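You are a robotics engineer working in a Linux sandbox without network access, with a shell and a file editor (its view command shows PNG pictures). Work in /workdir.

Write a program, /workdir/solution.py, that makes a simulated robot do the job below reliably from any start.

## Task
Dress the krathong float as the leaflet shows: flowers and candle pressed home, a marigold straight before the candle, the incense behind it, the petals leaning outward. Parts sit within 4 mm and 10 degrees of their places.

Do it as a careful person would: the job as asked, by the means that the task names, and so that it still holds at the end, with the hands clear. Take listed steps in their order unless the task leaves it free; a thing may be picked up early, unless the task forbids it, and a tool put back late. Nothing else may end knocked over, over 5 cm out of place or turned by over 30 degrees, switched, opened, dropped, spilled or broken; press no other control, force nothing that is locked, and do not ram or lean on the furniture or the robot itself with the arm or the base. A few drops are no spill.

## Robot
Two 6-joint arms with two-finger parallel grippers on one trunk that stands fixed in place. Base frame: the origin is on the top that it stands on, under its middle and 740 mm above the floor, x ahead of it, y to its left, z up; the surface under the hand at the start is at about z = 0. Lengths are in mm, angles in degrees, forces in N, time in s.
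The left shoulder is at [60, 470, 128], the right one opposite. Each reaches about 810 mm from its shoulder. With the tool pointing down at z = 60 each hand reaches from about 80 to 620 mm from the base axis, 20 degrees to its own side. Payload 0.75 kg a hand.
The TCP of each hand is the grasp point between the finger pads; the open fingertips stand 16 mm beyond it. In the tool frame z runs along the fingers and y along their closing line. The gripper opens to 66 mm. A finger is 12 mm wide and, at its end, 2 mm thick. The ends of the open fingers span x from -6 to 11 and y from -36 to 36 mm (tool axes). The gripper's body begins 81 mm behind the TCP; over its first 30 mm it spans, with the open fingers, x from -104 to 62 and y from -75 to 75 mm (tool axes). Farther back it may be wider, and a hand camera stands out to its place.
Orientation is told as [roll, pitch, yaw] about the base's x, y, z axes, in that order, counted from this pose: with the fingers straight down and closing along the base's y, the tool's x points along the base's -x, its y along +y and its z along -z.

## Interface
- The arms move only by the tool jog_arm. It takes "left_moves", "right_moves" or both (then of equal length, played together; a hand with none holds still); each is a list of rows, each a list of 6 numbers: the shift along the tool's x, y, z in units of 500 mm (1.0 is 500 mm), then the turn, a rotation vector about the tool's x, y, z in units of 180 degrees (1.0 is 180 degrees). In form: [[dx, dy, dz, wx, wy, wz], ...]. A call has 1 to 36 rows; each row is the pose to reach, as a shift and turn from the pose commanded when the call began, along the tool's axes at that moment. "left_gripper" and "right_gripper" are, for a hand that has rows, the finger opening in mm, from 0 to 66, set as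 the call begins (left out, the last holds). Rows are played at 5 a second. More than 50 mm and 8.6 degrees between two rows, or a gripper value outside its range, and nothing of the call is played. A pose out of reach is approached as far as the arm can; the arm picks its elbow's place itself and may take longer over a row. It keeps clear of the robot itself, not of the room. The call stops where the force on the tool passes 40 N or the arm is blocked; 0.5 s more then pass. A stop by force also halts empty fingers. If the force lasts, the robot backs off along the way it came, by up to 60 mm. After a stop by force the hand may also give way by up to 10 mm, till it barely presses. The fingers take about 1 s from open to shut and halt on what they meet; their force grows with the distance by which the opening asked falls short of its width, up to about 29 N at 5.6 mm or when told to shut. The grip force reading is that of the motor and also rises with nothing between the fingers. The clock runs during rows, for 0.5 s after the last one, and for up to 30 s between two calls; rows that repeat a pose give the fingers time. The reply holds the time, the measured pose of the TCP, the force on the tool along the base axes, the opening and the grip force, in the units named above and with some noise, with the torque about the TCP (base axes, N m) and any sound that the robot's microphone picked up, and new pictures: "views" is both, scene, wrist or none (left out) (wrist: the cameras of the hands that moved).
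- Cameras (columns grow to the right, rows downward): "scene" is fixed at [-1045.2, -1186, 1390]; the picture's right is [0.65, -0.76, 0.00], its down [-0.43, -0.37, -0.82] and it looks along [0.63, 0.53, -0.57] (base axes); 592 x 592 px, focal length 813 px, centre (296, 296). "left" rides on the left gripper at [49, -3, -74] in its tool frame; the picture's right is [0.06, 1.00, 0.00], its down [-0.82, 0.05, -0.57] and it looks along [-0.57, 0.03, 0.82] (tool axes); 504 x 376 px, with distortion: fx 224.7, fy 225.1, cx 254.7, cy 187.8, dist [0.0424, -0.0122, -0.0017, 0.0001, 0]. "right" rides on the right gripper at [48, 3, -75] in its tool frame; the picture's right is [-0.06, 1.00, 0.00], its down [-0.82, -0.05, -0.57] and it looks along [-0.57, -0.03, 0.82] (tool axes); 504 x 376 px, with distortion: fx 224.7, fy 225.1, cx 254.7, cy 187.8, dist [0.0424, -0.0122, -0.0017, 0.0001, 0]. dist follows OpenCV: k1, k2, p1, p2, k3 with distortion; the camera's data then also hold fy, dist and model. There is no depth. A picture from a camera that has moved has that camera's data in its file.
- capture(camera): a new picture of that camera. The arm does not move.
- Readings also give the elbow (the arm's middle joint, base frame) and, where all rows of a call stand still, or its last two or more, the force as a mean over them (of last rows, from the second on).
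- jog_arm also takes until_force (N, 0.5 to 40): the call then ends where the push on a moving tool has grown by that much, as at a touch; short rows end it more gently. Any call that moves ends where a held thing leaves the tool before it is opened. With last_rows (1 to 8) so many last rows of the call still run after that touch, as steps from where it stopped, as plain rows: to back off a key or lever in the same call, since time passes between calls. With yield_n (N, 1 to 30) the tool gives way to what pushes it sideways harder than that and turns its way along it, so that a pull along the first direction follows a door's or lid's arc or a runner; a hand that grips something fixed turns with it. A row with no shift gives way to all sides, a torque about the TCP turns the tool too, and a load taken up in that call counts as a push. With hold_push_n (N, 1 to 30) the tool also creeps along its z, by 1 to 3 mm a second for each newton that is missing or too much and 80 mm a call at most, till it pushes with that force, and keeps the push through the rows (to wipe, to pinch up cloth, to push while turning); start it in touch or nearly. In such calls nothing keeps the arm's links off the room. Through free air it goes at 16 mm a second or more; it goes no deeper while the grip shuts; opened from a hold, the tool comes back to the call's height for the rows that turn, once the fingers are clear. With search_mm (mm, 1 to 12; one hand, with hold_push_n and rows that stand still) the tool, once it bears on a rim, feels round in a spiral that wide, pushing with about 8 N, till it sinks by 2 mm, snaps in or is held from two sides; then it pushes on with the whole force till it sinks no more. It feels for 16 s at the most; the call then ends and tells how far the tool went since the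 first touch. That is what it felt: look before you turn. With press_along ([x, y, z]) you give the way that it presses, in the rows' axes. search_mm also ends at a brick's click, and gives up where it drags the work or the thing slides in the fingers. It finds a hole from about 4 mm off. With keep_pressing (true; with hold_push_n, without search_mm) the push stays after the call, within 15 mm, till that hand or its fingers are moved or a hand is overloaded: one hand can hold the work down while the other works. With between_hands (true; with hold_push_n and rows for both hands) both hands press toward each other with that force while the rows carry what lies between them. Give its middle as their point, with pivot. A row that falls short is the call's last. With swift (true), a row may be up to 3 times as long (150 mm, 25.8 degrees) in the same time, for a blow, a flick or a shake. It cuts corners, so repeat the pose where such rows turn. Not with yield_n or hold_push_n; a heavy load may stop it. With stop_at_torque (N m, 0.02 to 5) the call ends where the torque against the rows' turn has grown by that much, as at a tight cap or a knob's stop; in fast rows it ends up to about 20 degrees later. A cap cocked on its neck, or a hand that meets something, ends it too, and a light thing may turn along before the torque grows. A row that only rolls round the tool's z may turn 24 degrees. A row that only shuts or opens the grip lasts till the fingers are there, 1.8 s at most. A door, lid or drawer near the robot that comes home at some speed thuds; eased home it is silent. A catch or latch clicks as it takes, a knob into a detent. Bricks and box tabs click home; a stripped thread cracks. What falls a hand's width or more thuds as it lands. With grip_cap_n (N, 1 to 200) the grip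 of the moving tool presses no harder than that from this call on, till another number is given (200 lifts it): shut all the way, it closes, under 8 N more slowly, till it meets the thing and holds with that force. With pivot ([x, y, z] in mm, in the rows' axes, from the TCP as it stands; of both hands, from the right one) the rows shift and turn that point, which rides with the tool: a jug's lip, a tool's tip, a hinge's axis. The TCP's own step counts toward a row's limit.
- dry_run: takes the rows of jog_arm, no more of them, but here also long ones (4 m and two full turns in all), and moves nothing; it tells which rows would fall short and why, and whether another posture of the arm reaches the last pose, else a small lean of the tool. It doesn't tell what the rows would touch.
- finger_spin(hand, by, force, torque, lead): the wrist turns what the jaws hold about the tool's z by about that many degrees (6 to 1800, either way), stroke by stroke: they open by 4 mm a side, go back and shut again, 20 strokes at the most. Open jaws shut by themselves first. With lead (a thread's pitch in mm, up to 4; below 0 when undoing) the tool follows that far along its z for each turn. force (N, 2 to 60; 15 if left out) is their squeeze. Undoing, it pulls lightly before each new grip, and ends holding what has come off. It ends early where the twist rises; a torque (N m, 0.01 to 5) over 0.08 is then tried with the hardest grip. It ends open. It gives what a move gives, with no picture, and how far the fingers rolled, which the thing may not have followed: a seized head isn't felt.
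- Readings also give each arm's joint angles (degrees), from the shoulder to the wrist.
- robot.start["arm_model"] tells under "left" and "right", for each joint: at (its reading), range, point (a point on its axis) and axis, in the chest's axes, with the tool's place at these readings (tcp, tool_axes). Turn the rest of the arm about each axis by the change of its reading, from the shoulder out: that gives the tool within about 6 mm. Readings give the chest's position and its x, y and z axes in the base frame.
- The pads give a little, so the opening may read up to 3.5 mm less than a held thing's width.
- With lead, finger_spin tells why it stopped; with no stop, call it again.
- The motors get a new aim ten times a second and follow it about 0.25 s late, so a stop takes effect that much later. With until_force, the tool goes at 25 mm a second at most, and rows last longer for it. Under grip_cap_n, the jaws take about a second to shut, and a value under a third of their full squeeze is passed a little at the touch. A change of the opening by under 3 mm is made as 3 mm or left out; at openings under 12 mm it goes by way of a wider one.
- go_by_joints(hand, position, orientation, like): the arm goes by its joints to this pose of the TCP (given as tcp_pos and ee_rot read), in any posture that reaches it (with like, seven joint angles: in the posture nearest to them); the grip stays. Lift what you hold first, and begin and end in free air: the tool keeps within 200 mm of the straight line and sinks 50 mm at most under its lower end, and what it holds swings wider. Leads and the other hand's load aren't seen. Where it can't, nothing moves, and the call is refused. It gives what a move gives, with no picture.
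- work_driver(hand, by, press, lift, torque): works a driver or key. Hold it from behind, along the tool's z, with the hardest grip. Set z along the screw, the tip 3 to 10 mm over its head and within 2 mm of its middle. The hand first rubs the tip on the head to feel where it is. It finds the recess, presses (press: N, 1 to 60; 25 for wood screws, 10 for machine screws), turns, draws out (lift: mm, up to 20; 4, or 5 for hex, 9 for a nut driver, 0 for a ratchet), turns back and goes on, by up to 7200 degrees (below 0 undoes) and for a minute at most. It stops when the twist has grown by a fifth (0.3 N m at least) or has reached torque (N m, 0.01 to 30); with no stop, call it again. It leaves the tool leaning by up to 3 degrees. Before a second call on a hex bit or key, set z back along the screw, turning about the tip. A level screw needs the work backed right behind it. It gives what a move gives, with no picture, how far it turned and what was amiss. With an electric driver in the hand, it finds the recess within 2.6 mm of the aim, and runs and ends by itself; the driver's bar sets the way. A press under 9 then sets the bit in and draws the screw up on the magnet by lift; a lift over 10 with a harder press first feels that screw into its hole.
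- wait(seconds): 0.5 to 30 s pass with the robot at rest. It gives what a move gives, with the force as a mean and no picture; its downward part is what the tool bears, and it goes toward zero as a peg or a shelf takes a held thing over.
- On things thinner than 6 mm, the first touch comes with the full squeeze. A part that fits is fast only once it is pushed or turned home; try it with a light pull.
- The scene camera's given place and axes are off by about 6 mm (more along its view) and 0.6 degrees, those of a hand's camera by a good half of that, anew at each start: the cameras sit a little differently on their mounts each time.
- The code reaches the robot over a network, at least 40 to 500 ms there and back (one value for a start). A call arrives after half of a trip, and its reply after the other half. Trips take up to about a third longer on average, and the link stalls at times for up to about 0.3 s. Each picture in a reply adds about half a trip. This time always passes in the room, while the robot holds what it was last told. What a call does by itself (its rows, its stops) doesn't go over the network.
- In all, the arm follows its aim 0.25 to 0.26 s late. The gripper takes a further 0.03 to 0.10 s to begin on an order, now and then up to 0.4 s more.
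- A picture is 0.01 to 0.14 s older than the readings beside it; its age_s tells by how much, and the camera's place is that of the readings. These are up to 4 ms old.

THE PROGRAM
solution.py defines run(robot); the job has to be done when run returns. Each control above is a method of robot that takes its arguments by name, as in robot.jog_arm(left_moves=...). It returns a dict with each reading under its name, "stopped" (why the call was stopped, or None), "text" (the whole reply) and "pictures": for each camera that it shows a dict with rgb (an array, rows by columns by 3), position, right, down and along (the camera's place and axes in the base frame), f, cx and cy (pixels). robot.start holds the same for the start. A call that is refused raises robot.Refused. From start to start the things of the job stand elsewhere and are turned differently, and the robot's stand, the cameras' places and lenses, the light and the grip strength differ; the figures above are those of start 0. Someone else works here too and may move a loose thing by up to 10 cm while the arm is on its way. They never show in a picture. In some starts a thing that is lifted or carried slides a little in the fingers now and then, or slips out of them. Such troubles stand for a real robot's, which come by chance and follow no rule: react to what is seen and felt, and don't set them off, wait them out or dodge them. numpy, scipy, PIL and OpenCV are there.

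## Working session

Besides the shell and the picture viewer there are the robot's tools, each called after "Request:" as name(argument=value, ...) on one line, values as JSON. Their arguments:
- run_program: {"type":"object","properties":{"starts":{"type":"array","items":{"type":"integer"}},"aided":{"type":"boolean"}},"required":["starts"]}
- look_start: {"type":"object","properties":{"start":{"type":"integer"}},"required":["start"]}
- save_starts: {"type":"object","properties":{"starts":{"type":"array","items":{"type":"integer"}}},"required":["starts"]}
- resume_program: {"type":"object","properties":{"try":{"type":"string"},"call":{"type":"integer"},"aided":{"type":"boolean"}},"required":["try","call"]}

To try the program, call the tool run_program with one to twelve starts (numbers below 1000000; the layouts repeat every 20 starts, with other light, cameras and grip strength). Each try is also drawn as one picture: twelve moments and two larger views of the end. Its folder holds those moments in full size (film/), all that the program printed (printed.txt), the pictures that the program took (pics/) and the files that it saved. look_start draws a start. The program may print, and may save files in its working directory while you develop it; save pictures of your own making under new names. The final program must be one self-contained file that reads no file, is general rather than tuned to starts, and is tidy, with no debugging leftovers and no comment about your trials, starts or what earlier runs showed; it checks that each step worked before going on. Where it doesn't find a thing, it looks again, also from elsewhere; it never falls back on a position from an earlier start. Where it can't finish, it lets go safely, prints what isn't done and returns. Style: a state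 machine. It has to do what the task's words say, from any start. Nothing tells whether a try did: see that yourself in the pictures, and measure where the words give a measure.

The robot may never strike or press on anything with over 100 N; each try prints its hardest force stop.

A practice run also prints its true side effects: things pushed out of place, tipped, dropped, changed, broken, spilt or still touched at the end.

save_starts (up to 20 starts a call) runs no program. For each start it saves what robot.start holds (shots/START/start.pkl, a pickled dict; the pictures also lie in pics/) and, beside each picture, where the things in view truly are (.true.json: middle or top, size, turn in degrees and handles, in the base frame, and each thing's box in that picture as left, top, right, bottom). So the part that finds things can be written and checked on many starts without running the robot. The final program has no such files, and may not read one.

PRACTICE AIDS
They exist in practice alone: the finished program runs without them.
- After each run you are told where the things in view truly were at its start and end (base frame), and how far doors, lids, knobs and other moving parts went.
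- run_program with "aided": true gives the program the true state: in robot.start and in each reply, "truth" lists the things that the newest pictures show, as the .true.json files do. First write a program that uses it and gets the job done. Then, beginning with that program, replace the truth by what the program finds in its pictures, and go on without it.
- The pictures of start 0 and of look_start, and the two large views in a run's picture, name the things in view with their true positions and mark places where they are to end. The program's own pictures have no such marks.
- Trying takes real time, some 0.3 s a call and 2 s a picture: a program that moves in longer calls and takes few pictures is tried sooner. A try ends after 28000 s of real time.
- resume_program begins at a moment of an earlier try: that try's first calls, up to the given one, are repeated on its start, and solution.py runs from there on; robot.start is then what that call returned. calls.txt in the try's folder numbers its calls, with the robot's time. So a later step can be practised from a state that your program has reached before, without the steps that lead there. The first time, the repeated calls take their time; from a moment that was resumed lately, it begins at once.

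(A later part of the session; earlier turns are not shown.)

View /workdir/runs/072_start164/film.png

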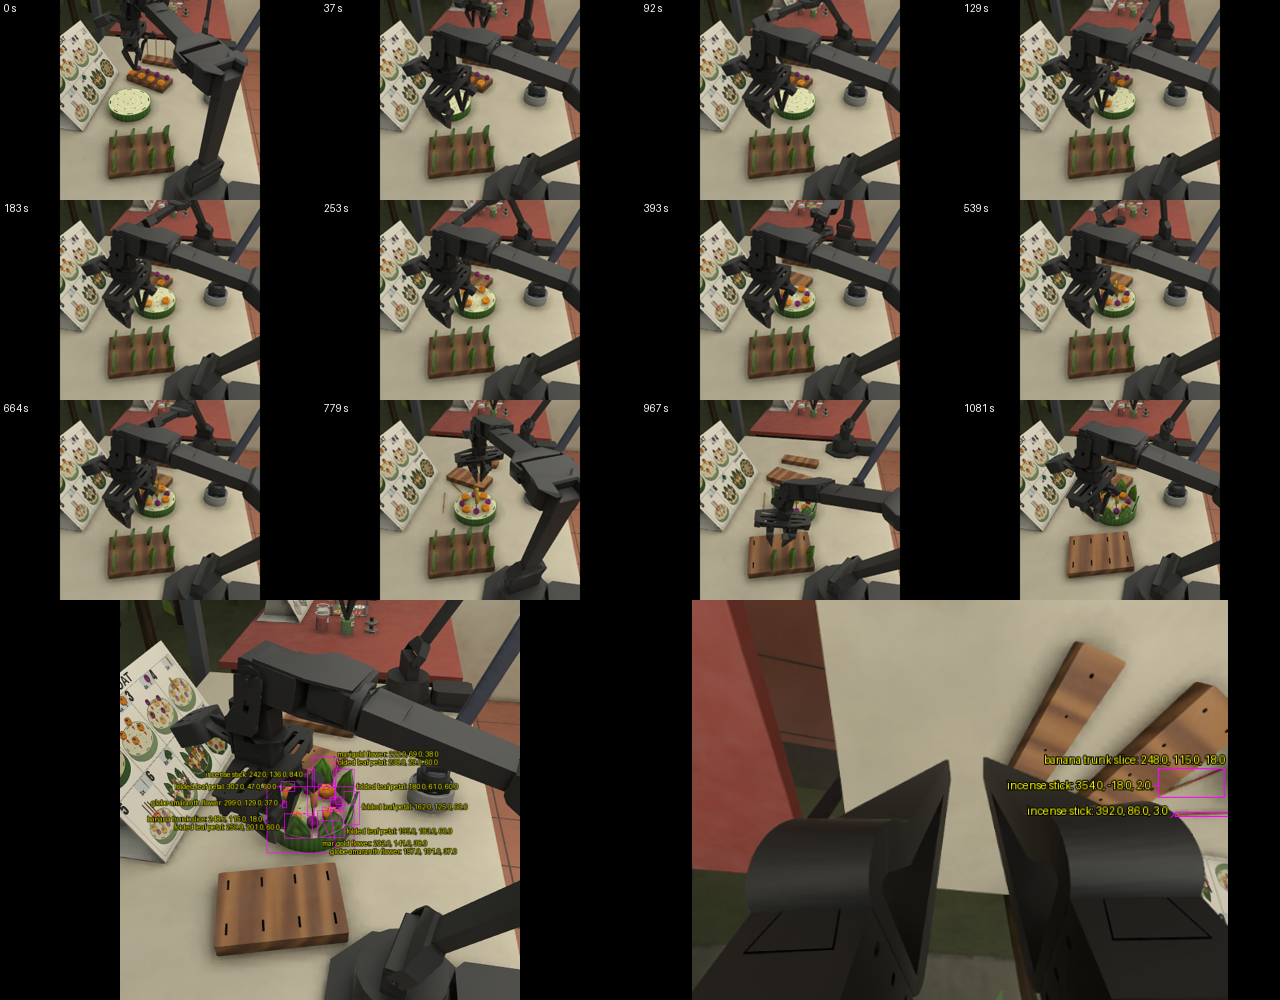

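```bash
cd /workdir && awk -F'[][]' '$2>=296 && $2<=460' runs/072_start164/notes.txt | grep -v '== ' | cut -c1-170 | head -230
```

```text
[297] agree 241.0 59 63 6 0 0.0
[297] slice [242.  76.] -22.5 trim [-0.1  0.   0.2] n 338 doubt [0.8, 0.72, 0.44, 0.24, 0.27, 0.35]
[297] in hand [0.  0.  0.1 0.1 1.1 0. ] slide 0.0 85 98 [ 0.1 -0. ]
[297] off [-0.8  0.4 30.3] turn [-1.3  1.4 -0.3]
[299] agree 254.0 57 60 5 0 0.0
[299] slice [241.7  76. ] -22.6 trim [-0.1  0.   0.2] n 369 doubt [0.59, 0.57, 0.35, 0.21, 0.24, 0.27]
[299] in hand [ 0.3  0.   0.1 -0.1  0.9  0. ] slide 0.0 91 96 [ 0. -0.]
[299] off [ 2.7 -2.3 13. ] turn [-0.7 -0.1 -0.3]
[300] creep [ 0.3  0.6 -0.5] left over [-1.8 -2.6 -2. ]
[301] creep [0.6 0.3 0.4] left over [-0.1  1.1 -1.9]
[302] agree 281.5 61 62 4 0 0.0
[302] slice [241.7  75.7] -22.5 trim [0.  0.  0.2] n 408 doubt [0.42, 0.42, 0.23, 0.17, 0.18, 0.23]
[302] in hand [0.3 0.  0.1 0.  0.8 0. ] slide 0.0 93 101 [ 0. -0.]
[302] off [ 0.5 -0.6  6.3] turn [-0.5  0.3 -0.3]
[303] creep [ 1.   0.1 -0.3] left over [ 0.3  0.5 -2. ]
[303] probe [-0.3 -0.5 -1.5] [-1.1 -5.2  1.9]
[304] probe [-0.1  0.2 -1.4] [-1.3 -2.1  5. ]
[304] entered [-0.1  0.2 -1.4] [-1.3 -2.1  5. ]
[304] BLOCKED
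[304] swing -2.51
[307] agree 245.5 60 61 5 0 0.0
[307] slice [242.1  75.8] -22.5 trim [-0.1  0.   0.2] n 342 doubt [0.67, 0.6, 0.38, 0.21, 0.24, 0.34]
[307] in hand [ 0.3 -0.   0.1  0.2  0.7  0. ] slide 0.0 95 100 [ 0.1 -0. ]
[307] off [ 1.5 -0.1 21.7] turn [-1.1  0.7  0. ]
[309] agree 254.5 57 58 5 0 0.0
[309] slice [241.9  76.1] -22.5 trim [-0.1  0.   0.1] n 364 doubt [0.56, 0.52, 0.33, 0.18, 0.2, 0.28]
[309] in hand [ 0.5 -0.   0.1  0.   0.7  0. ] slide 0.0 97 100 [ 0. -0.]
[309] off [ 2.2 -1.4 16.8] turn [-0.1  0.1 -0.8]
[310] creep [ 0.7  0.5 -0.4] left over [ 0.5 -0.4 -2.4]
[311] creep [ 0.7 -0.1 -0.1] left over [-1.  -0.7 -1. ]
[312] agree 265.5 59 61 5 0 0.0
[312] slice [241.6  75.9] -22.5 trim [-0.1  0.   0.1] n 383 doubt [0.45, 0.46, 0.26, 0.18, 0.2, 0.23]
[312] in hand [ 0.3 -0.   0.1  0.   0.4  0. ] slide 0.0 93 97 [-0.  0.]
[312] off [1.5 0.9 5.5] turn [-0.4  0.2 -0.4]
[313] creep [0.8 0.3 0.2] left over [ 0.2  0.  -2.1]
[313] probe [-0.1 -0.5 -1.4] [-0.3 -7.1  0.3]
[314] probe [ 0.  -0.2 -1.4] [-0.6 -1.2  5.2]
[314] entered [ 0.  -0.2 -1.4] [-0.6 -1.2  5.2]
[314] BLOCKED
[314] swing -2.24
[316] place cost 0.8 seat 11 [ 77.9  31.2  68.8 -16.3  55.8  34.8]
[318] agree 278.0 61 61 6 0 0.0
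[318] slice [241.7  76.5] -22.5 trim [-0.  -0.   0.2] n 369 doubt [0.88, 0.86, 0.37, 0.29, 0.32, 0.32]
[318] in hand [-0.1  0.  -0.1  0.   1.   0. ] slide 0.0 65 66 [ 0.1 -0. ]
[318] off [-0.8 -3.8 33.4] turn [-0.7  0.5 -0.4]
[320] agree 300.5 63 63 6 0 0.0
[320] slice [241.6  76.5] -22.5 trim [-0.  -0.   0.2] n 403 doubt [0.58, 0.57, 0.27, 0.2, 0.22, 0.29]
[320] in hand [-0.1  0.   0.   0.   0.5  0. ] slide 0.0 60 62 [ 0. -0.]
[320] off [ 2.8  1.3 18.5] turn [ 0.4 -0.5 -0.3]
[321] creep [0.9 0.6 0.1] left over [-0.1 -1.4 -0.9]
[322] creep [ 0.5 -0.   0.1] left over [ 1.5  0.1 -1.1]
[323] agree 328.0 63 67 4 0 0.0
[323] slice [241.5  76.3] -22.6 trim [-0.1 -0.   0.2] n 444 doubt [0.47, 0.46, 0.23, 0.18, 0.21, 0.22]
[323] in hand [ 0.   0.1  0.  -0.2  0.4  0. ] slide 0.0 71 72 [ 0. -0.]
[323] off [-0.8  0.   5.4] turn [-0.6  0.4 -0.3]
[324] creep [ 0.9 -0.3 -0.4] left over [ 1.6 -0.  -1.9]
[324] probe [-1.1  0.7 -1.6] [-1.3 -6.1  2.5]
[325] probe [-0.4  1.2 -1.6] [-2.4 -8.   5.5]
[325] entered [-0.4  1.2 -1.6] [-2.4 -8.   5.5]
[325] BLOCKED
[325] swing -0.88
[328] agree 297.5 61 64 7 0 0.0
[328] slice [241.8  77. ] -22.5 trim [-0.6 -0.   0.2] n 406 doubt [0.64, 0.62, 0.31, 0.21, 0.23, 0.29]
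[328] in hand [ 0.1 -0.  -0.  -0.   0.4  0. ] slide 0.0 65 66 False
[328] off [-1.2  1.2 26.5] turn [-1.   0.8  0.2]
[330] agree 319.5 64 64 6 0 0.0
[330] slice [241.6  76.5] -22.4 trim [-0.4 -0.   0.2] n 426 doubt [0.55, 0.54, 0.24, 0.19, 0.21, 0.28]
[330] in hand [-0.  -0.   0.   0.2  0.7  0. ] slide 0.0 64 66 [ 0. -0.]
[330] off [ 1.7 -1.1 15.4] turn [-0.4  0.5 -0.8]
[331] creep [ 0.6  0.4 -0.3] left over [-1.  -2.4 -5.5]
[332] creep [0.9 0.1 0.3] left over [1.2 1.8 3.3]
[333] agree 328.5 64 67 4 0 0.0
[333] slice [241.7  76.5] -22.5 trim [0.1 0.  0.1] n 447 doubt [0.46, 0.45, 0.22, 0.18, 0.21, 0.22]
[333] off [-1.1 -1.5  1.3] turn [-1.4  1.3 -0.6]
[334] creep [ 0.5 -0.2 -0.4] left over [ 0.7  0.4 -2.9]
[334] probe [-0.7 -0.4 -0.6] [0.6 1.3 2.3]
[335] probe [-0.7 -0.4 -1.2] [-0.9 -4.7  4.2]
[335] entered [-0.7 -0.4 -1.2] [-0.9 -4.7  4.2]
[335] BLOCKED
[335] swing -1.13
[338] agree 321.5 63 66 6 0 0.0
[338] slice [241.9  76.8] -22.5 trim [-0.1  0.   0.1] n 426 doubt [0.58, 0.56, 0.27, 0.2, 0.23, 0.26]
[338] in hand [ 0.8 -0.   0.   0.1 -1.8  0. ] slide 0.0 68 69 [-0.  0.]
[338] off [ 1.3 -0.1 19.9] turn [-0.9  0.  -0.6]
[340] agree 328.5 63 65 6 0 0.0
[340] slice [241.9  76.6] -22.5 trim [0.  0.  0.1] n 440 doubt [0.44, 0.45, 0.23, 0.16, 0.17, 0.22]
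[340] in hand [ 0.8  0.   0.1 -0.  -1.9  0. ] slide 0.0 65 67 [-0.  0.]
[340] off [-0.1 -0.  16.9] turn [-0.1 -0.1 -0.1]
[341] creep [ 0.8 -0.  -0.2] left over [-0.2 -0.5 -2.8]
[342] creep [ 0.7 -0.  -0.1] left over [ 1.4 -1.5 -1.8]
[343] agree 333.0 66 67 4 0 0.0
[343] slice [241.8  76.4] -22.5 trim [-0.1  0.   0.1] n 450 doubt [0.45, 0.44, 0.23, 0.17, 0.19, 0.22]
[343] in hand [ 1.   0.1  0.1 -0.1 -1.8  0. ] slide 0.0 68 68 [-0.  0.]
[343] off [-0.6  1.5  6.2] turn [-0.4  0.2 -0. ]
[344] creep [ 1.  -0.4  0.2] left over [1.1 1.1 2.4]
[344] probe [-0.1 -1.8 -5.9] [-2.7 -7.4 -1.5]
[344] entered [-0.1 -1.8 -5.9] [-2.7 -7.4 -1.5]
[345] sunk -9.45 [2.1 4.9 1.8] 3.6
[346] sunk -10.76 [0.8 4.  1.4] 3.8
[347] sunk -19.36 [-0.5  1.8  3.6] 3.8
[348] press 7 [ -1.2  -2.6 -16.4   0.    1.9  -1.2] [ 0.3 -2.4  4.6] False -22.02
[349] press 11 [ -1.1  -2.3 -18.1  -0.1   2.   -1.2] [-0.3 -4.5 10.3] False -23.69
[353] agree 326.5 65 67 5 0 0.0
[353] slice [242.5  74.7] -22.3 trim [-0.2  0.   0.2] n 440 doubt [0.61, 0.61, 0.3, 0.22, 0.24, 0.24]
[353] after True 0.96
[353] incense pick cost 1.32 [ 297.6 -273.2    4. ] [  28.7   10.2  107.9   17.    84.8 -146.6] 91.12
[355] agree 94 94 0 127 129 2
[355] stick rack [ 271.8 -268. ] -8.8 trim [ 1.7 -0.5  0.2] n 127 doubt [2.02, 0.84, 1.04, 0.28, 0.45, 0.25]
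[355] moved True [-1.1  1.4  0.   0.   0.   0.9] shown 1.0
[358] creep [ 1.3  0.1 -0.5] left over [-0.3 -0.1 -0.6]
[359] width 3.4 [ 0.2  0.2  0.4 -0.4  1.  -0.5]
[361] rise [ 0.   0.7  0.8 -0.1 -0.4  0.1] [2.9 0.5 0.5 0.3 0.7 0.2] 141
[362] place cost 1.18 seat 10 [ 63.   41.   51.5  26.3  74.7 -66.3]
[364] agree 221.0 61 62 3 0 0.0
[364] slice [240.7  75.9] -22.4 trim [ 0.  -0.2 -0.2] n 288 doubt [1.05, 0.91, 0.48, 0.37, 0.42, 0.38]
[364] in hand [ 0.4 -0.3 -0.   0.5 -0.5 -0. ] slide 0.0 52 55 [-0.  0.]
[364] off [ 2.2 -2.8 19.6] turn [-1.1  0.2  0.7]
[366] agree 224.0 61 61 3 0 0.0
[366] slice [240.7  75.9] -22.3 trim [-0.  -0.2 -0.2] n 294 doubt [0.53, 0.54, 0.32, 0.19, 0.2, 0.28]
[366] in hand [ 0.4 -0.3 -0.   0.5 -0.5 -0. ] slide 0.0 45 46 [0. 0.]
[366] off [ 0.3 -0.3 13.5] turn [-0.3  0.2  0.1]
[367] creep [ 0.5  0.1 -0.2] left over [-0.1 -0.6 -2.2]
[368] creep [ 0.6 -0.  -0.1] left over [1.5 2.4 2.4]
[369] agree 223.0 60 63 3 0 0.0
[369] slice [240.6  75.7] -22.3 trim [ 0.2 -0.2 -0.1] n 295 doubt [0.54, 0.53, 0.31, 0.21, 0.22, 0.3]
[369] in hand [ 0.5 -0.3  0.   0.6 -0.8 -0. ] slide 0.0 45 45 [0. 0.]
[369] off [-1.6 -0.5  2.2] turn [-0.8  1.  -0.3]
[370] creep [ 0.5 -0.2 -0.3] left over [-0.4  0.2 -3.6]
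[370] probe [ 0.4 -0.2  0.1] [-2.2 -5.7 -0.1]
[371] probe [ 0.9  0.2 -0.2] [0.3 1.2 2.9]
[372] probe [-0.9 -1.3 -1.8] [-3.9 -9.7  1.8]
[373] probe [-0.5  0.8 -2. ] [-1.1 -2.6  4.2]
[373] entered [-0.5  0.8 -2. ] [-1.1 -2.6  4.2]
[373] BLOCKED
[373] swing -0.84
[376] agree 221.0 58 58 3 0 0.0
[376] slice [240.7  75.8] -22.3 trim [-0.2 -0.2 -0.1] n 289 doubt [0.69, 0.68, 0.39, 0.25, 0.26, 0.31]
[376] in hand [-0.6  0.1 -0.1 -0.6  1.4  0. ] slide 0.0 38 40 [-0. -0.]
[376] off [-0.1 -0.  21.5] turn [-1.2  0.1 -0.8]
[378] agree 226.5 60 60 3 0 0.0
[378] slice [240.9  75.5] -22.3 trim [-0.1 -0.2 -0.1] n 299 doubt [0.56, 0.55, 0.33, 0.2, 0.2, 0.27]
[378] in hand [-0.6  0.  -0.1 -0.5  1.5  0. ] slide 0.0 49 50 [-0. -0.]
[378] off [-1.3 -0.4 18.2] turn [-0.4 -0.2  0.5]
[379] creep [ 0.9 -0.2 -0.4] left over [ 2.3  1.8 -0.7]
[380] creep [ 0.5 -0.2 -0.7] left over [-1.9 -3.8 -5. ]
[381] agree 224.0 57 59 3 0 0.0
[381] slice [240.7  75.6] -22.3 trim [-0.2 -0.2 -0.1] n 294 doubt [0.55, 0.53, 0.32, 0.21, 0.21, 0.28]
[381] in hand [-0.5  0.1 -0.1 -0.5  1.5  0. ] slide 0.0 41 42 [-0. -0.]
[381] off [2.7 4.7 9.7] turn [ 0.  -0.5 -0.3]
[382] creep [ 1.2 -0.   0.8] left over [ 0.3 -0.5 -1.6]
[382] probe [-0.3  0.5 -1.9] [-4.  -8.5  3.7]
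[383] probe [-0.6  1.  -1.9] [-3.5 -8.   4.3]
[383] entered [-0.6  1.  -1.9] [-3.5 -8.   4.3]
[383] BLOCKED
[383] swing 2.23
[386] agree 216.0 53 54 3 0 0.0
[386] slice [240.4  75.9] -22.4 trim [-0.2 -0.2 -0.1] n 278 doubt [0.81, 0.76, 0.45, 0.27, 0.29, 0.32]
[386] in hand [ 3.3 -0.   0.3  0.8 -9.5 -0. ] slide 0.0 31 33 [0.2 0.1]
[386] off [-12.3  13.1  34.3] turn [5.9 6.5 1. ]
[388] agree 259.0 69 70 4 0 0.0
[388] slice [240.8  75.6] -22.3 trim [ 0.3 -0.2 -0. ] n 336 doubt [0.76, 0.72, 0.32, 0.29, 0.3, 0.29]
[388] in hand [-0.1 -0.  -0.  -0.7  0.2 -0. ] slide 0.0 43 49 False
[388] off [ 0.1  1.2 16.6] turn [ 0.1 -0.5 -0.4]
[389] creep [ 0.7 -0.1  0. ] left over [0.4 1.8 0.5]
[390] creep [ 0.4  0.1 -0.5] left over [0.8 0.3 1.2]
[391] agree 279.5 70 71 4 0 0.0
[391] slice [240.5  75.7] -22.3 trim [ 0.3 -0.2 -0.1] n 369 doubt [0.54, 0.5, 0.25, 0.21, 0.22, 0.26]
[391] in hand [ 0.   0.  -0.  -0.1  0.2  0. ] slide 0.0 43 51 False
[391] off [0.4 0.2 3. ] turn [-0.8 -0.4 -0.3]
[392] creep [0.6 0.  0.1] left over [-0.5  1.3 -0.4]
[392] probe [ 0.6 -1.8 -3.1] [ 0.4 -1.6  0.8]
[393] probe [ 0.8 -1.1 -3.1] [-0.6 -1.1  3.8]
[394] probe [ 0.2 -1.1 -3.3] [ -4.1 -10.6   0.8]
[395] probe [-0.   0.2 -3.6] [-1.2 -3.5  4.3]
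[395] entered [-0.   0.2 -3.6] [-1.2 -3.5  4.3]
[396] sunk -3.59 [ 7.1 12.4  4.5] 3.4
[396] BLOCKED
[396] swing -16.31
[399] place cost 1.51 seat 9 [ 62.   36.4  59.6  25.3  68.5 -61.3]
[401] agree 210.0 49 50 4 0 0.0
[401] slice [240.7  75.8] -22.4 trim [-0.1 -0.1 -0. ] n 283 doubt [1.13, 1.09, 0.59, 0.35, 0.36, 0.39]
[401] in hand [ 0.1  0.2 -0.  -1.   0.2 -0. ] slide 0.0 44 50 False
[401] off [ 0.5  2.1 44.1] turn [ 1.4 -1.6  0.2]
[403] agree 212.5 53 56 4 0 0.0
[403] slice [240.6  75.7] -22.4 trim [ 0.  -0.2  0. ] n 298 doubt [0.73, 0.72, 0.42, 0.3, 0.29, 0.43]
[403] in hand [-3.1  0.  -0.2 -0.9  7.9  0. ] slide 0.0 60 64 [-0.  -0.1]
[403] off [  6.6 -12.3   6.3] turn [-7.8 -2.8 -0.1]
[405] agree 194.0 44 45 3 0 0.0
[405] slice [240.3  75.9] -22.6 trim [-0.3 -0.2  0. ] n 267 doubt [0.81, 0.83, 0.44, 0.3, 0.28, 0.44]
[405] in hand [-2.9  0.1 -0.3 -1.   8.7  0. ] slide 0.0 60 75 [-0.  -0.1]
[405] off [ 1.9 -2.7 13.5] turn [-1.3 -0.3  0.6]
[406] creep [ 0.6  0.8 -0.4] left over [ 2.3  0.5 -1.4]
[407] creep [ 0.6 -0.3 -0.5] left over [-1.2 -1.  -1.5]
[408] agree 192.0 44 46 3 0 0.0
[408] slice [240.3  75.5] -22.4 trim [-0.2 -0.2  0.1] n 269 doubt [0.6, 0.63, 0.35, 0.22, 0.2, 0.41]
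[408] in hand [-2.9  0.1 -0.3 -1.2  8.6  0. ] slide 0.0 64 78 [-0.  -0.1]
[408] off [1.6 2.7 6.2] turn [-0.6  0.2 -0.4]
[409] creep [ 0.9 -0.1  0.3] left over [-0.3  0.8 -0.9]
[409] probe [ 0.9 -0.1 -2.6] [-4.1 -6.7  0.8]
[410] probe [ 0.6  0.2 -2.6] [-4.  -5.7  2.8]
[411] probe [ 0.4  1.7 -2.6] [-1.3 -4.   4.1]
[411] entered [ 0.4  1.7 -2.6] [-1.3 -4.   4.1]
[411] BLOCKED
[411] swing 17.88
[415] TROUBLE the incense has slipped out False
[416] LOST [266.3  71.6  59.2]
[420] agree 288.0 64 69 6 0 0.0
[420] slice [241.7  75.2] -22.3 trim [ 0.3 -0.   0.3] n 392 doubt [1.4, 1.36, 0.89, 0.45, 0.4, 0.31]
[420] incense pick cost 1.3 [ 247.1 -264.2    4. ] [  34.3    4.   116.4   18.9   81.3 -143.4] 91.12
[422] agree 120 120 0 144 144 2
[422] stick rack [ 271.7 -268.2] -8.8 trim [ 2.1 -0.4  0.4] n 144 doubt [1.84, 0.62, 0.84, 0.24, 0.53, 0.32]
[422] moved True [-0.2 -0.2  0.   0.   0.   0. ] shown 0.94
[425] creep [1.7 0.2 0.2] left over [-0.1  0.1 -0.9]
[426] width 3.4 [ 0.4 -0.4  0.  -1.   1.9  0.2]
[428] rise [ 1.   0.2  0.9 -0.  -0.5  0.1] [1.2 0.3 0.4 1.8 0.7 0.2] 164
[429] place cost 1.1 seat 10 [ 62.8  41.   51.8  27.3  74.6 -67.5]
[431] agree 227.5 61 59 3 0 0.0
[431] slice [240.5  75.9] -22.3 trim [ 0.1 -0.1 -0.1] n 299 doubt [1.06, 0.9, 0.47, 0.37, 0.42, 0.38]
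[431] in hand [-0.4 -0.2 -0.1 -0.1  1.  -0. ] slide 0.0 44 46 [-0. -0.]
[431] off [ 2.4 -5.2 21. ] turn [-1.7 -1.1  0.4]
[433] agree 220.0 58 58 3 0 0.0
[433] slice [240.7  75.9] -22.3 trim [-0.3 -0.1 -0.1] n 291 doubt [0.59, 0.59, 0.34, 0.22, 0.23, 0.29]
[433] in hand [-0.4 -0.2 -0.1 -0.2  1.  -0. ] slide 0.0 50 53 [-0. -0.]
[433] off [-0.9 -0.8 12.8] turn [-0.4 -0.1  0.6]
[434] creep [ 0.4 -0.1 -0.3] left over [-0.2  0.9 -0.6]
[435] creep [ 0.5  0.2 -0.3] left over [-0.2  0.3 -0.3]
[436] agree 222.0 57 58 2 0 0.0
[436] slice [240.3  75.8] -22.3 trim [-0.2 -0.1 -0.1] n 278 doubt [0.37, 0.4, 0.29, 0.19, 0.18, 0.33]
[436] in hand [-0.4 -0.2 -0.2 -0.1  1.  -0. ] slide 0.0 52 54 [ 0. -0.]
[436] off [0.8 0.8 4.9] turn [-0.6  0.2 -0.1]
```

```bash
cd /workdir && awk -F'[][]' '$2>=437 && $2<=458' runs/072_start164/notes.txt | grep -v '== ' | grep -v 'agree' | cut -c1-150; awk -F'[][]' '$2>=268 && $2<=296' runs/072_start164/notes.txt | grep -v '== ' | grep -v 'agree' | cut -c1-150; grep -E 'offsets' runs/072_start164/notes.txt; cat tmp/ov.py; cat tmp/tipz.py; cat tmp/t6.py
```

```text
[437] creep [0.8 0.1 0.1] left over [ 0.2  1.4 -1.1]
[437] probe [-0.2 -1.4 -2.4] [-3.4 -6.9 -0.5]
[438] probe [-0.2 -1.3 -2.4] [-5.5 -8.1  1.1]
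[439] probe [-0.4 -0.2 -2.6] [-4.8 -9.1  2.8]
[440] probe [-0.1  0.5 -2.6] [-0.2 -3.3  5.5]
[440] entered [-0.1  0.5 -2.6] [-0.2 -3.3  5.5]
[440] BLOCKED
[440] swing 2.46
[443] slice [240.5  75.8] -22.3 trim [-0.  -0.1 -0. ] n 287 doubt [0.7, 0.66, 0.39, 0.25, 0.26, 0.28]
[443] in hand [-0.3  0.  -0.1 -0.3  0.5  0. ] slide 0.0 46 49 False
[443] off [ 0.1 -0.8 26.4] turn [-1.6  0.2  0.3]
[445] slice [240.4  75.7] -22.3 trim [-0.2 -0.1 -0. ] n 286 doubt [0.62, 0.59, 0.34, 0.23, 0.24, 0.31]
[445] in hand [-0.3 -0.  -0.1 -0.3  1.1  0. ] slide 0.0 50 53 [-0. -0.]
[445] off [-0.3 -1.4 12.8] turn [-0.9 -0.1  0.2]
[446] creep [ 0.4  0.1 -0.4] left over [-1.1  0.3 -2.1]
[447] creep [ 0.7  0.3 -0.2] left over [ 0.1  0.2 -1.9]
[448] slice [240.3  75.8] -22.3 trim [-0.2 -0.1 -0. ] n 286 doubt [0.5, 0.5, 0.3, 0.19, 0.19, 0.29]
[448] in hand [-0.4 -0.1 -0.1 -0.3  0.9  0. ] slide 0.0 45 50 [-0. -0.]
[448] off [0.3 0.9 6.5] turn [-0.7  0.3 -0.3]
[449] creep [ 1. -0.  0.] left over [ 0.1  0.5 -2. ]
[449] probe [-0.1 -0.5 -1.5] [-1.  -1.9  3. ]
[450] probe [-1.  -0.1 -1.4] [-1.9 -2.3  3.5]
[451] probe [-1.5 -0.  -1.5] [-3.2 -8.5  2.9]
[452] probe [-1.3  0.4 -1.5] [-2.4 -4.9  6.5]
[452] entered [-1.3  0.4 -1.5] [-2.4 -4.9  6.5]
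[452] BLOCKED
[452] swing 4.89
[455] TROUBLE the incense has slipped out False
[456] LOST [243.9  89.1  64. ]
[268] probe [-1.6 -1.2 -4.2] [-2.  -4.7  0.1]
[268] entered [-1.6 -1.2 -4.2] [-2.  -4.7  0.1]
[269] sunk -9.47 [ 0.8 -0.2  1.5] 13.0
[270] sunk -18.75 [1.3 2.6 8.2] 12.9
[271] press 7 [ -0.6  -2.4 -14.9  -0.6  -1.    0.6] [-2.6 -2.5  9.9] False -19.14
[272] press 11 [ -0.7  -2.8 -16.   -0.9  -1.4   0.9] [-1.   1.2 12.8] True -20.28
[276] slice [240.5  77.4] -22.5 trim [-0.1 -0.2 -0. ] n 389 doubt [0.54, 0.57, 0.24, 0.23, 0.21, 0.29]
[276] after True 0.99
[276] incense pick cost 0.1 [ 347.9 -283.8    4. ] [  22.    14.9  100.9   18.9   85.5 -141.7] 91.12
[278] stick rack [ 273. -269.] -9.6 trim [ 1.9 -0.6 -0.2] n 129 doubt [1.47, 0.82, 1.07, 0.26, 0.36, 0.22]
[278] moved True [-1.   2.2  0.   0.   0.  -0.2] shown 1.0
[281] creep [ 1.5  0.  -0.5] left over [ 0.1 -0.1  0.6]
[282] width 3.8 [-0.   0.5 -0.5 -0.6  1.  -0.2]
[284] rise [ 0.7  3.3  1.3 -2.7  0.3  0.9] [3.  0.5 1.  0.9 1.1 0.2] 61
[285] place cost 0.08 seat 11 [ 81.1  37.9  57.  -25.   69.9  61.4]
[287] slice [241.7  76.1] -22.5 trim [-0.1  0.1  0.2] n 373 doubt [0.71, 0.73, 0.4, 0.28, 0.35, 0.26]
[287] in hand [ 1.1 -0.2  0.   0.3 -1.4  0. ] slide 0.0 82 93 [0. 0.]
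[287] off [-1.  -1.4 15.7] turn [-1.  -0.8  0.4]
[289] slice [241.8  75.8] -22.4 trim [0.1 0.  0.2] n 353 doubt [0.58, 0.51, 0.34, 0.18, 0.19, 0.33]
[289] in hand [ 1.2 -0.2  0.   0.2 -1.4  0. ] slide 0.0 88 90 [0. 0.]
[289] off [ 2.9 -0.1 16.9] turn [-0.  -0.4 -0.3]
[290] creep [ 0.7  0.6 -0.1] left over [-0.3 -1.1 -4. ]
[291] creep [ 0.8  0.  -0. ] left over [ 1.3 -0.4  0.6]
[292] slice [241.4  76. ] -22.5 trim [0.  0.  0.2] n 424 doubt [0.46, 0.47, 0.24, 0.19, 0.22, 0.24]
[292] in hand [ 1.2 -0.1  0.   0.2 -1.4  0. ] slide 0.0 99 102 [0. 0.]
[292] off [-0.9  0.2  3.9] turn [-0.8  0.6 -0.1]
[293] creep [ 0.8 -0.2 -0.1] left over [ 0.8  0.8 -1.2]
[293] probe [-0.8 -0.8 -2.3] [-1.5 -4.   2.5]
[294] probe [-0.5 -0.5 -2.4] [-0.6 -4.3  4.5]
[294] entered [-0.5 -0.5 -2.4] [-0.6 -4.3  4.5]
[294] BLOCKED
[294] swing -4.08
[15] offsets [ 0.   0.   0.3  3.3  0.3 -1.6] mount [-4.9  1.4  7.4]
[36] offsets [ 0.  -0.1  0.2  2.2  2.6  0.6] mount [ 6.5 -2.  -8.2]
# ov.py RUN cols scale crop|- idx...   (call numbers as in notes) overlays slice seats + held part
from dv import *
L=load(sys.argv[1]); cols=int(sys.argv[2]); sc=float(sys.argv[3]); crop=None if sys.argv[4]=='-' else [int(x) for x in sys.argv[4].split(',')]; ims=[]
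for a in sys.argv[5:]:
    plain=a.endswith('p'); n=max(k+1 for k in range(int(a.rstrip('p'))) if 'view' in L[k]); r=L[n-1]; v=getview(r); P=[]
    if not plain:
        S=r['things'][0]
        if S is not None:
            P+=[(v.project(apply(S@s.pose,np.zeros((1,3)))),(0,0,255)) for s in Slice().seats]+[(v.project(apply(S,ring(86.5,36,90))),(0,0,255))]
        for R,F in zip(make_racks(),r['things'][1:]):
            if F is not None and apply(inverse(v.pose@shift(0,0,10)),apply(F,box(*R.half,0,26)))[:,2].min()>0: P.append((v.project(R.outline(v,F)[0]),(255,0,255)))
        if 'part' in r:
            F=v.pose@inverse(r['mount'])@r['part'][1]; P+=[(v.project(silhouette(v,apply(F,KINDS[r['part'][0]].body),6)[0]),(255,255,0)),(v.project(F[:3,3]),(255,0,0))]
    im=show(v,P,sc,crop=crop); cv2.putText(im,str(n),(4,16),0,.55,(0,255,0),1); ims.append(im)
montage(ims,cols)
# tipz.py RUN cols idx... : zoom on the held part's point
from dv import *
L=load(sys.argv[1]); ims=[]; R=int(sys.argv[3]) ; sc=int(240/R/2)
for a in sys.argv[4:]:
    n=max(k+1 for k in range(int(a)) if 'view' in L[k]); r=L[n-1]; v=getview(r)
    F=v.pose@inverse(r['mount'])@r['part'][1]; c=v.project(F[:3,3]); x,y=(v.size-1-c).astype(int)
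    im=show(v,[(c,(255,0,0))],sc,crop=(x-R,y-R,x+R,y+R)); cv2.putText(im,f"{n} {r['part'][0][:4]}",(4,14),0,.45,(0,0,255),1); ims.append(im)
montage(ims,int(sys.argv[2]))
from dv import *
L=load(sys.argv[1]); a,b=int(sys.argv[2]),int(sys.argv[3])
for i in range(a-1,min(b,len(L))):
    r=L[i]
    if r['call']=='capture': print(i+1,'capture'); continue
    s='left' if 'left_moves' in r['kw'] else 'right'
    print(i+1,r['tag'],len(r['kw'].get(s+'_moves',[])),np.array(r[s+'_tcp_pos']),np.array(r[s+'_ee_rot']),'F',np.array(r[s+'_contact_force']),'w',r[s+'_width'],np.array(r[s+'_joint angles']),r.get('stopped') or '')
```

```bash
cd /workdir/tmp && python tipz.py 072_start164 6 20 292 302 312 323 343 366 369 376 378 381 386 388 391 401 403 408 436 448 && cp a.jpg b.jpg && python ov.py 072_start164 3 1 - 369 381 386 403 448 455
```

```text
(720, 1440, 3)
(752, 1512, 3)
```

View /workdir/tmp/b.jpg

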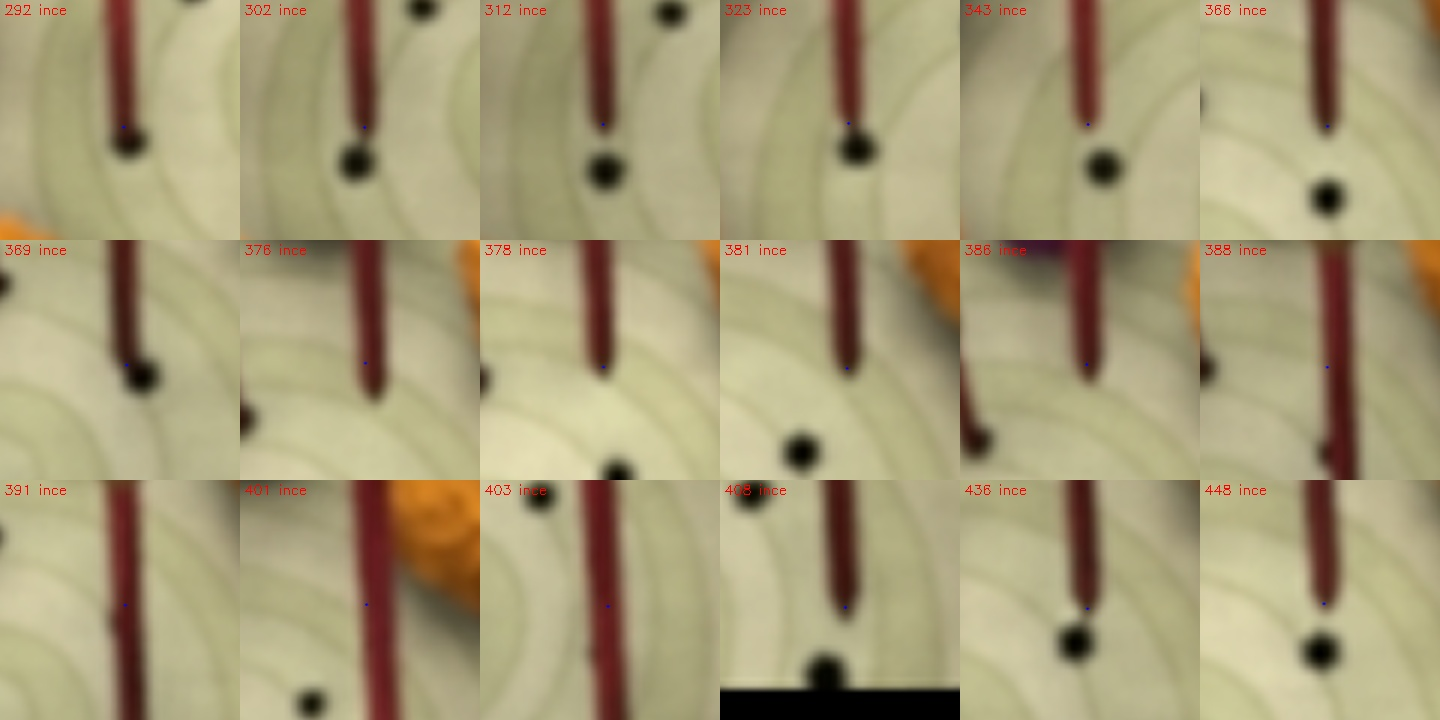

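View /workdir/tmp/a.jpg

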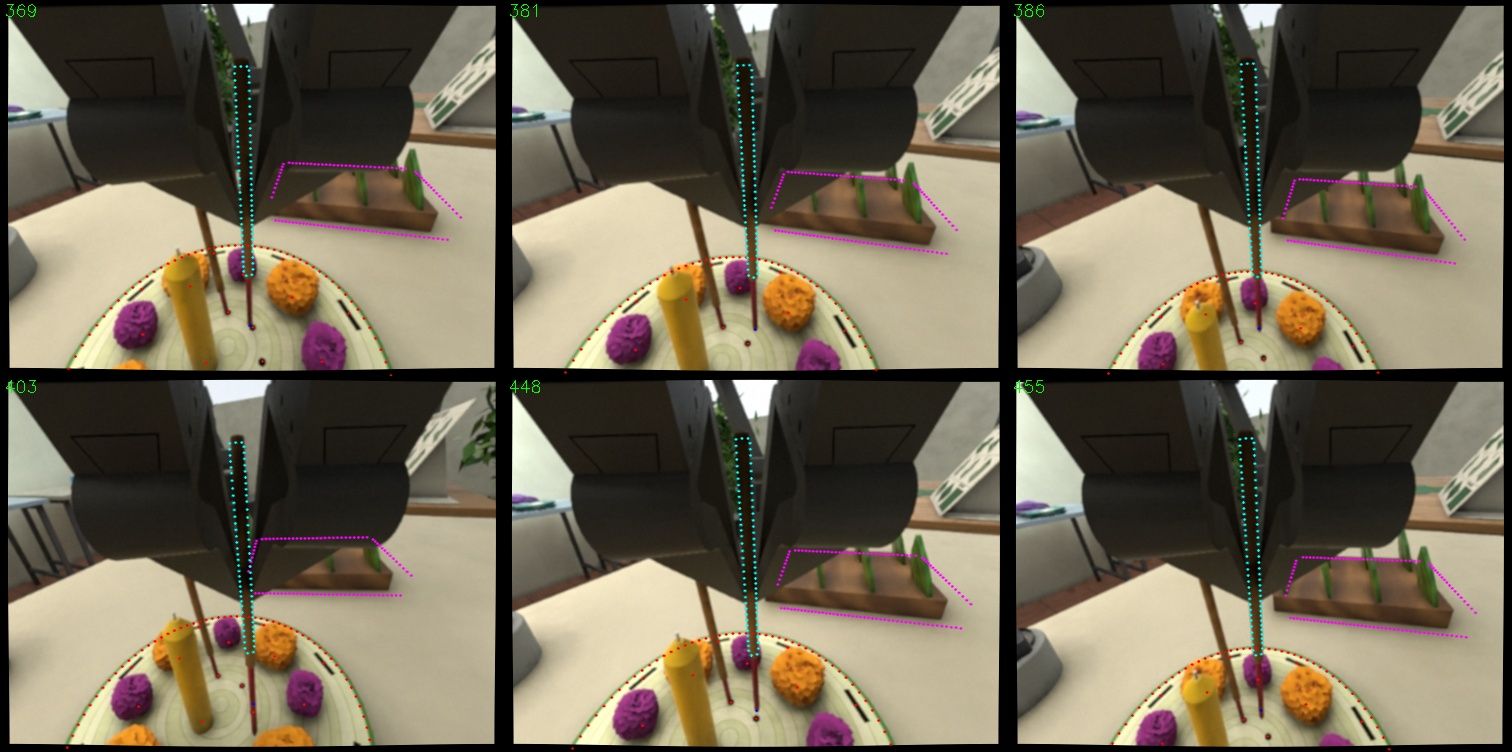

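```bash
cd /workdir/tmp && python t6.py 072_start164 366 417 | cut -c1-130 | grep -v capture; echo; python t6.py 072_start164 425 457 | cut -c1-130 | grep -v capture
```

```text
367 creep<align 4 [259.9  97.8 137.5] [ -4.1 -27.9 126.3] F [2.2 2.9 3.4] w 3.4 [ 63.3  41.1   0.   49.2  23.5  73.7 -65.5] 
368 creep<align 4 [259.2  96.5 128.3] [ -2.9 -27.4 125.7] F [ -6.  -11.   -2.8] w 3.4 [ 63.3  41.8   0.   49.5  23.5  73.9 -65.4] 
370 creep<enter 4 [260.9  97.7 126.1] [ -3.4 -27.3 125.7] F [-2.2 -5.7 -0.1] w 3.4 [ 63.3  41.9   0.   49.7  23.2  73.2 -65.4] 
371 lean_on<enter 2 [261.2  98.1 125.9] [ -3.5 -27.3 125.7] F [0.3 1.2 2.9] w 3.4 [ 63.3  42.    0.   49.7  23.2  73.1 -65.4] 
372 lean_on<enter 2 [260.1  97.3 124.1] [ -2.8 -27.2 125.7] F [-3.9 -9.7  1.8] w 3.4 [ 63.3  42.3   0.   49.3  23.3  73.7 -65.4] 
373 lean_on<enter 2 [260.4  98.6 124. ] [ -3.2 -27.5 125.8] F [-1.1 -2.6  4.2] w 3.4 [ 63.3  42.4   0.   49.3  23.5  73.3 -65.6] 
374 relax<back_off 7 [259.9  98.9 124. ] [ -3.3 -27.8 125.6] F [3.6 7.6 2.3] w 3.4 [ 63.3  42.1   0.   49.9  23.7  72.7 -65.6] 
375 go<back_off 5 [258.9  98.8 147.4] [ -2.8 -28.  125. ] F [-4.5 -8.3 -3.4] w 3.4 [ 63.3  41.9   0.   45.7  23.5  76.8 -63.4] 
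377 go<align 2 [257.   96.9 144.2] [ -3.8 -28.4 126.9] F [ 6.  12.9  2. ] w 3.4 [ 63.3  40.8   0.   48.6  24.1  74.8 -65.8] 
379 creep<align 5 [257.5  97.1 135.5] [ -3.1 -28.2 126.5] F [ -6.1 -10.3  -2.1] w 3.4 [ 63.2  41.4   0.   49.   24.3  74.5 -66. ] 
380 creep<align 4 [260.5 101.  135.5] [ -4.5 -28.6 126.5] F [-0.3  0.8  2. ] w 3.4 [ 63.2  41.5   0.   48.9  24.1  73.1 -65.9] 
382 creep<enter 6 [259.5  99.8 123.9] [ -2.9 -28.  126. ] F [-4.  -8.5  3.7] w 3.4 [ 63.2  42.6   0.   49.1  24.2  73.5 -66. ] 
383 lean_on<enter 2 [259.6 100.2 123.9] [ -2.7 -28.2 125.9] F [-3.5 -8.   4.3] w 3.4 [ 63.1  42.9   0.   48.6  24.5  73.8 -66. ] 
384 relax<back_off 7 [259.   98.7 125.2] [ -2.2 -27.8 126.1] F [-2.3 -4.7 -2.5] w 3.4 [ 63.1  42.9   0.   48.1  24.3  74.7 -66. ] 
385 go<back_off 5 [258.3  98.2 158.4] [ -2.4 -27.9 126.3] F [ -5.7 -11.4  -2.4] w 3.4 [ 63.1  43.    0.   41.6  23.8  80.5 -63.5] 
387 go<align 3 [259.7  95.5 143. ] [ -4.1 -19.8 125.7] F [ -5.4 -11.9  -2.6] w 3.4 [ 65.7  44.6   0.   39.5  14.9  82.3 -59.5] 
389 creep<align 4 [260.1  94.5 134.7] [ -3.6 -19.2 125.7] F [-3.4 -6.6 -1. ] w 3.4 [ 65.7  45.1   0.   40.1  14.7  82.1 -59.9] 
390 creep<align 4 [260.   96.  129.4] [ -3.4 -19.3 125.6] F [-2.5 -7.6 -1.7] w 3.4 [ 65.7  45.5   0.   40.4  14.9  81.5 -59.9] 
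392 creep<enter 4 [260.7  95.8 122.9] [ -3.  -18.8 125.4] F [ 0.4 -1.6  0.8] w 3.4 [ 65.7  46.1   0.   40.3  14.7  81.5 -59.9] 
393 lean_on<enter 2 [260.9  96.3 122.9] [ -3.1 -18.9 125.4] F [-0.6 -1.1  3.8] w 3.4 [ 65.7  46.1   0.   40.3  14.7  81.3 -59.9] 
394 lean_on<enter 2 [260.6  96.6 122.7] [ -2.8 -18.9 125.5] F [ -4.1 -10.6   0.8] w 3.4 [ 65.7  46.5   0.   39.6  14.9  81.9 -60. 
395 lean_on<enter 2 [260.5  97.5 122.4] [ -2.9 -19.1 125.5] F [-1.2 -3.5  4.3] w 3.4 [ 65.7  46.6   0.   39.6  15.   81.7 -59.9] 
396 go<sink 2 [260.3  97.4 122.4] [ -3.  -19.1 125.7] F [ 7.1 12.4  4.5] w 3.4 [ 65.7  46.5   0.   39.8  15.   81.6 -60.2] 
397 bear<swing_back<back_off 5 [253.1 107.1 119. ] [ -2.9 -18.5 125.7] F [ -3.5 -10.3   2.5] w 2.1 [ 66.9  49.7   0.   34.2  14.2 
398 relax<back_off 7 [251.6 108.8 118.3] [ -2.8 -18.5 125.8] F [-0.2  1.3 -0.7] w 2.0 [ 67.1  49.9   0.   34.   14.3  84.  -58.3] 
399 go<back_off 5 [251.4 107.7 147.2] [ -2.5 -18.4 125.2] F [-4.1 -8.6 -2. ] w 2.0 [ 67.1  53.4   0.   21.7  14.1  92.8 -55.6] 
400 travel<carry 8 [271.2  82.9 171.4] [ -5.3 -29.2 119.4] F [0.3 0.7 1.2] w 2.0 [ 62.1  34.6   0.   54.7  22.3  70.7 -59.6] 
402 go<align 5 [273.6  85.6 132.2] [ -2.  -28.2 117.6] F [0.6 0.9 2.1] w 2.0 [ 61.8  38.2   0.   55.3  23.3  69.7 -60.3] 
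404 go<align 2 [272.7  84.  139.8] [ -3.1 -35.5 118.9] F [6.8 9.4 0.5] w 2.0 [ 59.9  34.6   0.   62.8  31.6  63.4 -67.6] 
406 creep<align 4 [270.7  86.2 136.7] [ -2.3 -36.6 118. ] F [-3.6 -5.9 -1. ] w 2.0 [ 59.9  34.9   0.   63.4  33.1  62.6 -67.9] 
407 creep<align 4 [273.6  87.7 132.4] [ -2.7 -36.4 117.7] F [-1.2 -3.2  0.7] w 2.0 [ 59.9  35.3   0.   63.3  32.7  61.9 -67.8] 
409 creep<enter 5 [273.7  87.2 123.5] [ -1.9 -35.8 117.4] F [-4.1 -6.7  0.8] w 2.0 [ 59.8  36.2   0.   63.3  32.6  61.9 -67.9] 
410 lean_on<enter 2 [273.8  87.6 123.4] [ -1.6 -35.9 117. ] F [-4.  -5.7  2.8] w 2.0 [ 59.8  36.3   0.   63.2  32.7  61.9 -67.6] 
411 lean_on<enter 2 [273.8  88.8 123.4] [ -1.6 -36.1 117.1] F [-1.3 -4.   4.1] w 1.8 [ 59.8  36.5   0.   62.9  32.9  62.  -67.8] 
412 bear<swing_back<back_off 5 [287.8  69.4 120.1] [ -1.8 -34.9 116.8] F [4.3 4.8 8.4] w 1.5 [ 57.8  34.6   0.   66.5  32.5  61.8 
413 relax<back_off 7 [287.7  68.  120.5] [ -1.3 -34.7 116.5] F [-3.5 -5.4 -2.2] w 1.5 [ 57.7  34.5   0.   66.3  32.3  62.3 -69.5] 
414 go<back_off 5 [288.   67.9 147.1] [ -0.8 -34.4 115.9] F [ 1.5  0.1 -2.8] w 1.5 [ 57.7  33.8   0.   62.3  31.   66.7 -66.1] 
416 relax<recover 7 [286.9  67.5 148.1] [ -0.5 -34.5 116. ] F [-0.1 -1.8  0.1] w 1.5 [ 57.7  33.8   0.   62.2  31.2  67.1 -66.2] 
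417 grip<recover 2 [287.   67.4 148.3] [ -0.3 -34.5 115.7] F [-3.  -4.8 -1.5] w 15.5 [ 57.7  33.8   0.   62.2  31.1  67.1 -66. ] 

425 creep<pick 7 [ 258.5 -266.5   88.5] [  0.4 -26.  172.2] F [-2.4 -0.7  1.4] w 28.6 [  34.     5.2    0.   115.5   16.9   79.9 -
426 grip<pick 2 [ 258.8 -266.8   87.6] [  0.6 -26.  172.1] F [-0.1  0.3  1.9] w 3.4 [  34.     5.4    0.   115.5   16.9   79.8 -14
427 draw_out 4 [ 261.1 -268.4  101.4] [ -0.7 -28.4 172.4] F [-0.8  0.8 -3. ] w 3.4 [  32.3    5.1    0.   113.7   18.4   83.6 -145
429 go<draw_out 4 [ 261.3 -268.   124.6] [ -0.6 -28.3 172. ] F [ 0.1  0.5 -3.3] w 3.4 [  32.3    3.1    0.   111.3   18.4   87.6 -
430 travel<carry 24 [259.4  94.5 146.8] [ -3.5 -27.8 127.3] F [0.9 1.6 3. ] w 3.4 [ 63.   41.2   0.   47.2  23.8  76.6 -66. ] 
432 go<align 1 [257.4  96.8 138.5] [ -3.3 -29.3 127.5] F [ 6.2 13.1  1.8] w 3.4 [ 62.8  41.1   0.   49.3  25.6  74.5 -67.5] 
434 creep<align 3 [259.1  97.3 135.5] [ -3.5 -29.5 127.1] F [-4.  -8.9 -0.8] w 3.4 [ 62.7  41.1   0.   50.   25.7  73.5 -67.6] 
435 creep<align 4 [259.6  98.2 130.6] [ -3.1 -29.5 126.7] F [ -5.  -11.   -2.3] w 3.4 [ 62.7  41.7   0.   49.9  25.8  73.3 -67.5] 
437 creep<enter 5 [259.5  98.2 123.3] [ -2.3 -29.1 126.4] F [-3.4 -6.9 -0.5] w 3.4 [ 62.7  42.4   0.   49.8  25.8  73.4 -67.5] 
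438 lean_on<enter 2 [259.5  98.3 123.3] [ -2.3 -29.1 126.4] F [-5.5 -8.1  1.1] w 3.4 [ 62.7  42.4   0.   49.8  25.8  73.4 -67.5] 
439 lean_on<enter 2 [259.6  99.2 123.1] [ -2.2 -29.3 126.5] F [-4.8 -9.1  2.8] w 3.4 [ 62.7  42.7   0.   49.3  26.   73.6 -67.6] 
440 lean_on<enter 2 [259.9  99.7 123.1] [ -2.3 -29.4 126.5] F [-0.2 -3.3  5.5] w 3.4 [ 62.7  42.8   0.   49.3  26.1  73.5 -67.5] 
441 relax<back_off 7 [259.3  99.  123.1] [ -2.1 -29.3 126.5] F [-1.8 -2.5 -0.7] w 3.4 [ 62.7  42.8   0.   49.1  26.1  73.9 -67.5] 
442 go<back_off 5 [258.9  98.6 151.1] [ -2.  -29.3 126.4] F [ -6.4 -11.6  -3.1] w 3.4 [ 62.7  42.8   0.   43.8  25.5  78.7 -65.1] 
444 go<align 2 [257.9  96.7 137.7] [ -2.9 -30.1 127. ] F [ 6.1 12.5  1.9] w 3.4 [ 62.5  41.1   0.   49.8  26.5  74.1 -67.7] 
446 creep<align 4 [259.7  98.1 135.8] [ -3.2 -30.4 126.6] F [-3.7 -6.7 -0.8] w 3.4 [ 62.4  41.1   0.   50.1  26.7  73.2 -67.7] 
447 creep<align 4 [259.2  98.7 131. ] [ -2.6 -30.4 126.3] F [-1.9 -3.   1.4] w 3.4 [ 62.4  41.7   0.   50.1  26.9  73.2 -67.7] 
449 creep<enter 5 [259.7  99.4 123. ] [ -1.7 -30.1 125.9] F [-1.  -1.9  3. ] w 3.4 [ 62.4  42.7   0.   49.7  27.   73.3 -67.6] 
450 lean_on<enter 2 [259.1  99.9 123. ] [ -1.5 -30.2 126. ] F [-1.9 -2.3  3.5] w 3.4 [ 62.4  43.    0.   49.2  27.1  73.7 -67.7] 
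451 lean_on<enter 2 [258.8  99.9 122.9] [ -1.4 -30.3 125.9] F [-3.2 -8.5  2.9] w 1.3 [ 62.4  43.    0.   49.2  27.2  73.8 -67.7] 
452 lean_on<enter 2 [259.  100.3 122.9] [ -1.4 -30.3 125.9] F [-2.4 -4.9  6.5] w 1.3 [ 62.4  43.1   0.   48.9  27.3  73.9 -67.6] 
453 relax<back_off 7 [258.4  99.4 122.9] [ -1.  -30.1 125.9] F [-1.1 -1.7 -1.4] w 1.3 [ 62.4  43.3   0.   48.6  27.2  74.5 -67.5] 
454 go<back_off 5 [258.1  99.  151.2] [ -0.7 -30.  125.5] F [ -5.4 -11.9  -2. ] w 1.3 [ 62.4  43.3   0.   43.2  26.6  79.4 -64.7] 
456 relax<recover 7 [257.3  97.6 152.4] [ -0.3 -29.9 125.4] F [-4.3 -8.8 -3.1] w 1.3 [ 62.4  43.3   0.   42.9  26.6  80.1 -64.4] 
457 grip<recover 2 [258.2  98.5 152.8] [ -0.6 -30.  125.5] F [1.9 2.2 0.4] w 15.3 [ 62.4  43.3   0.   42.8  26.5  79.8 -64.4] 
```

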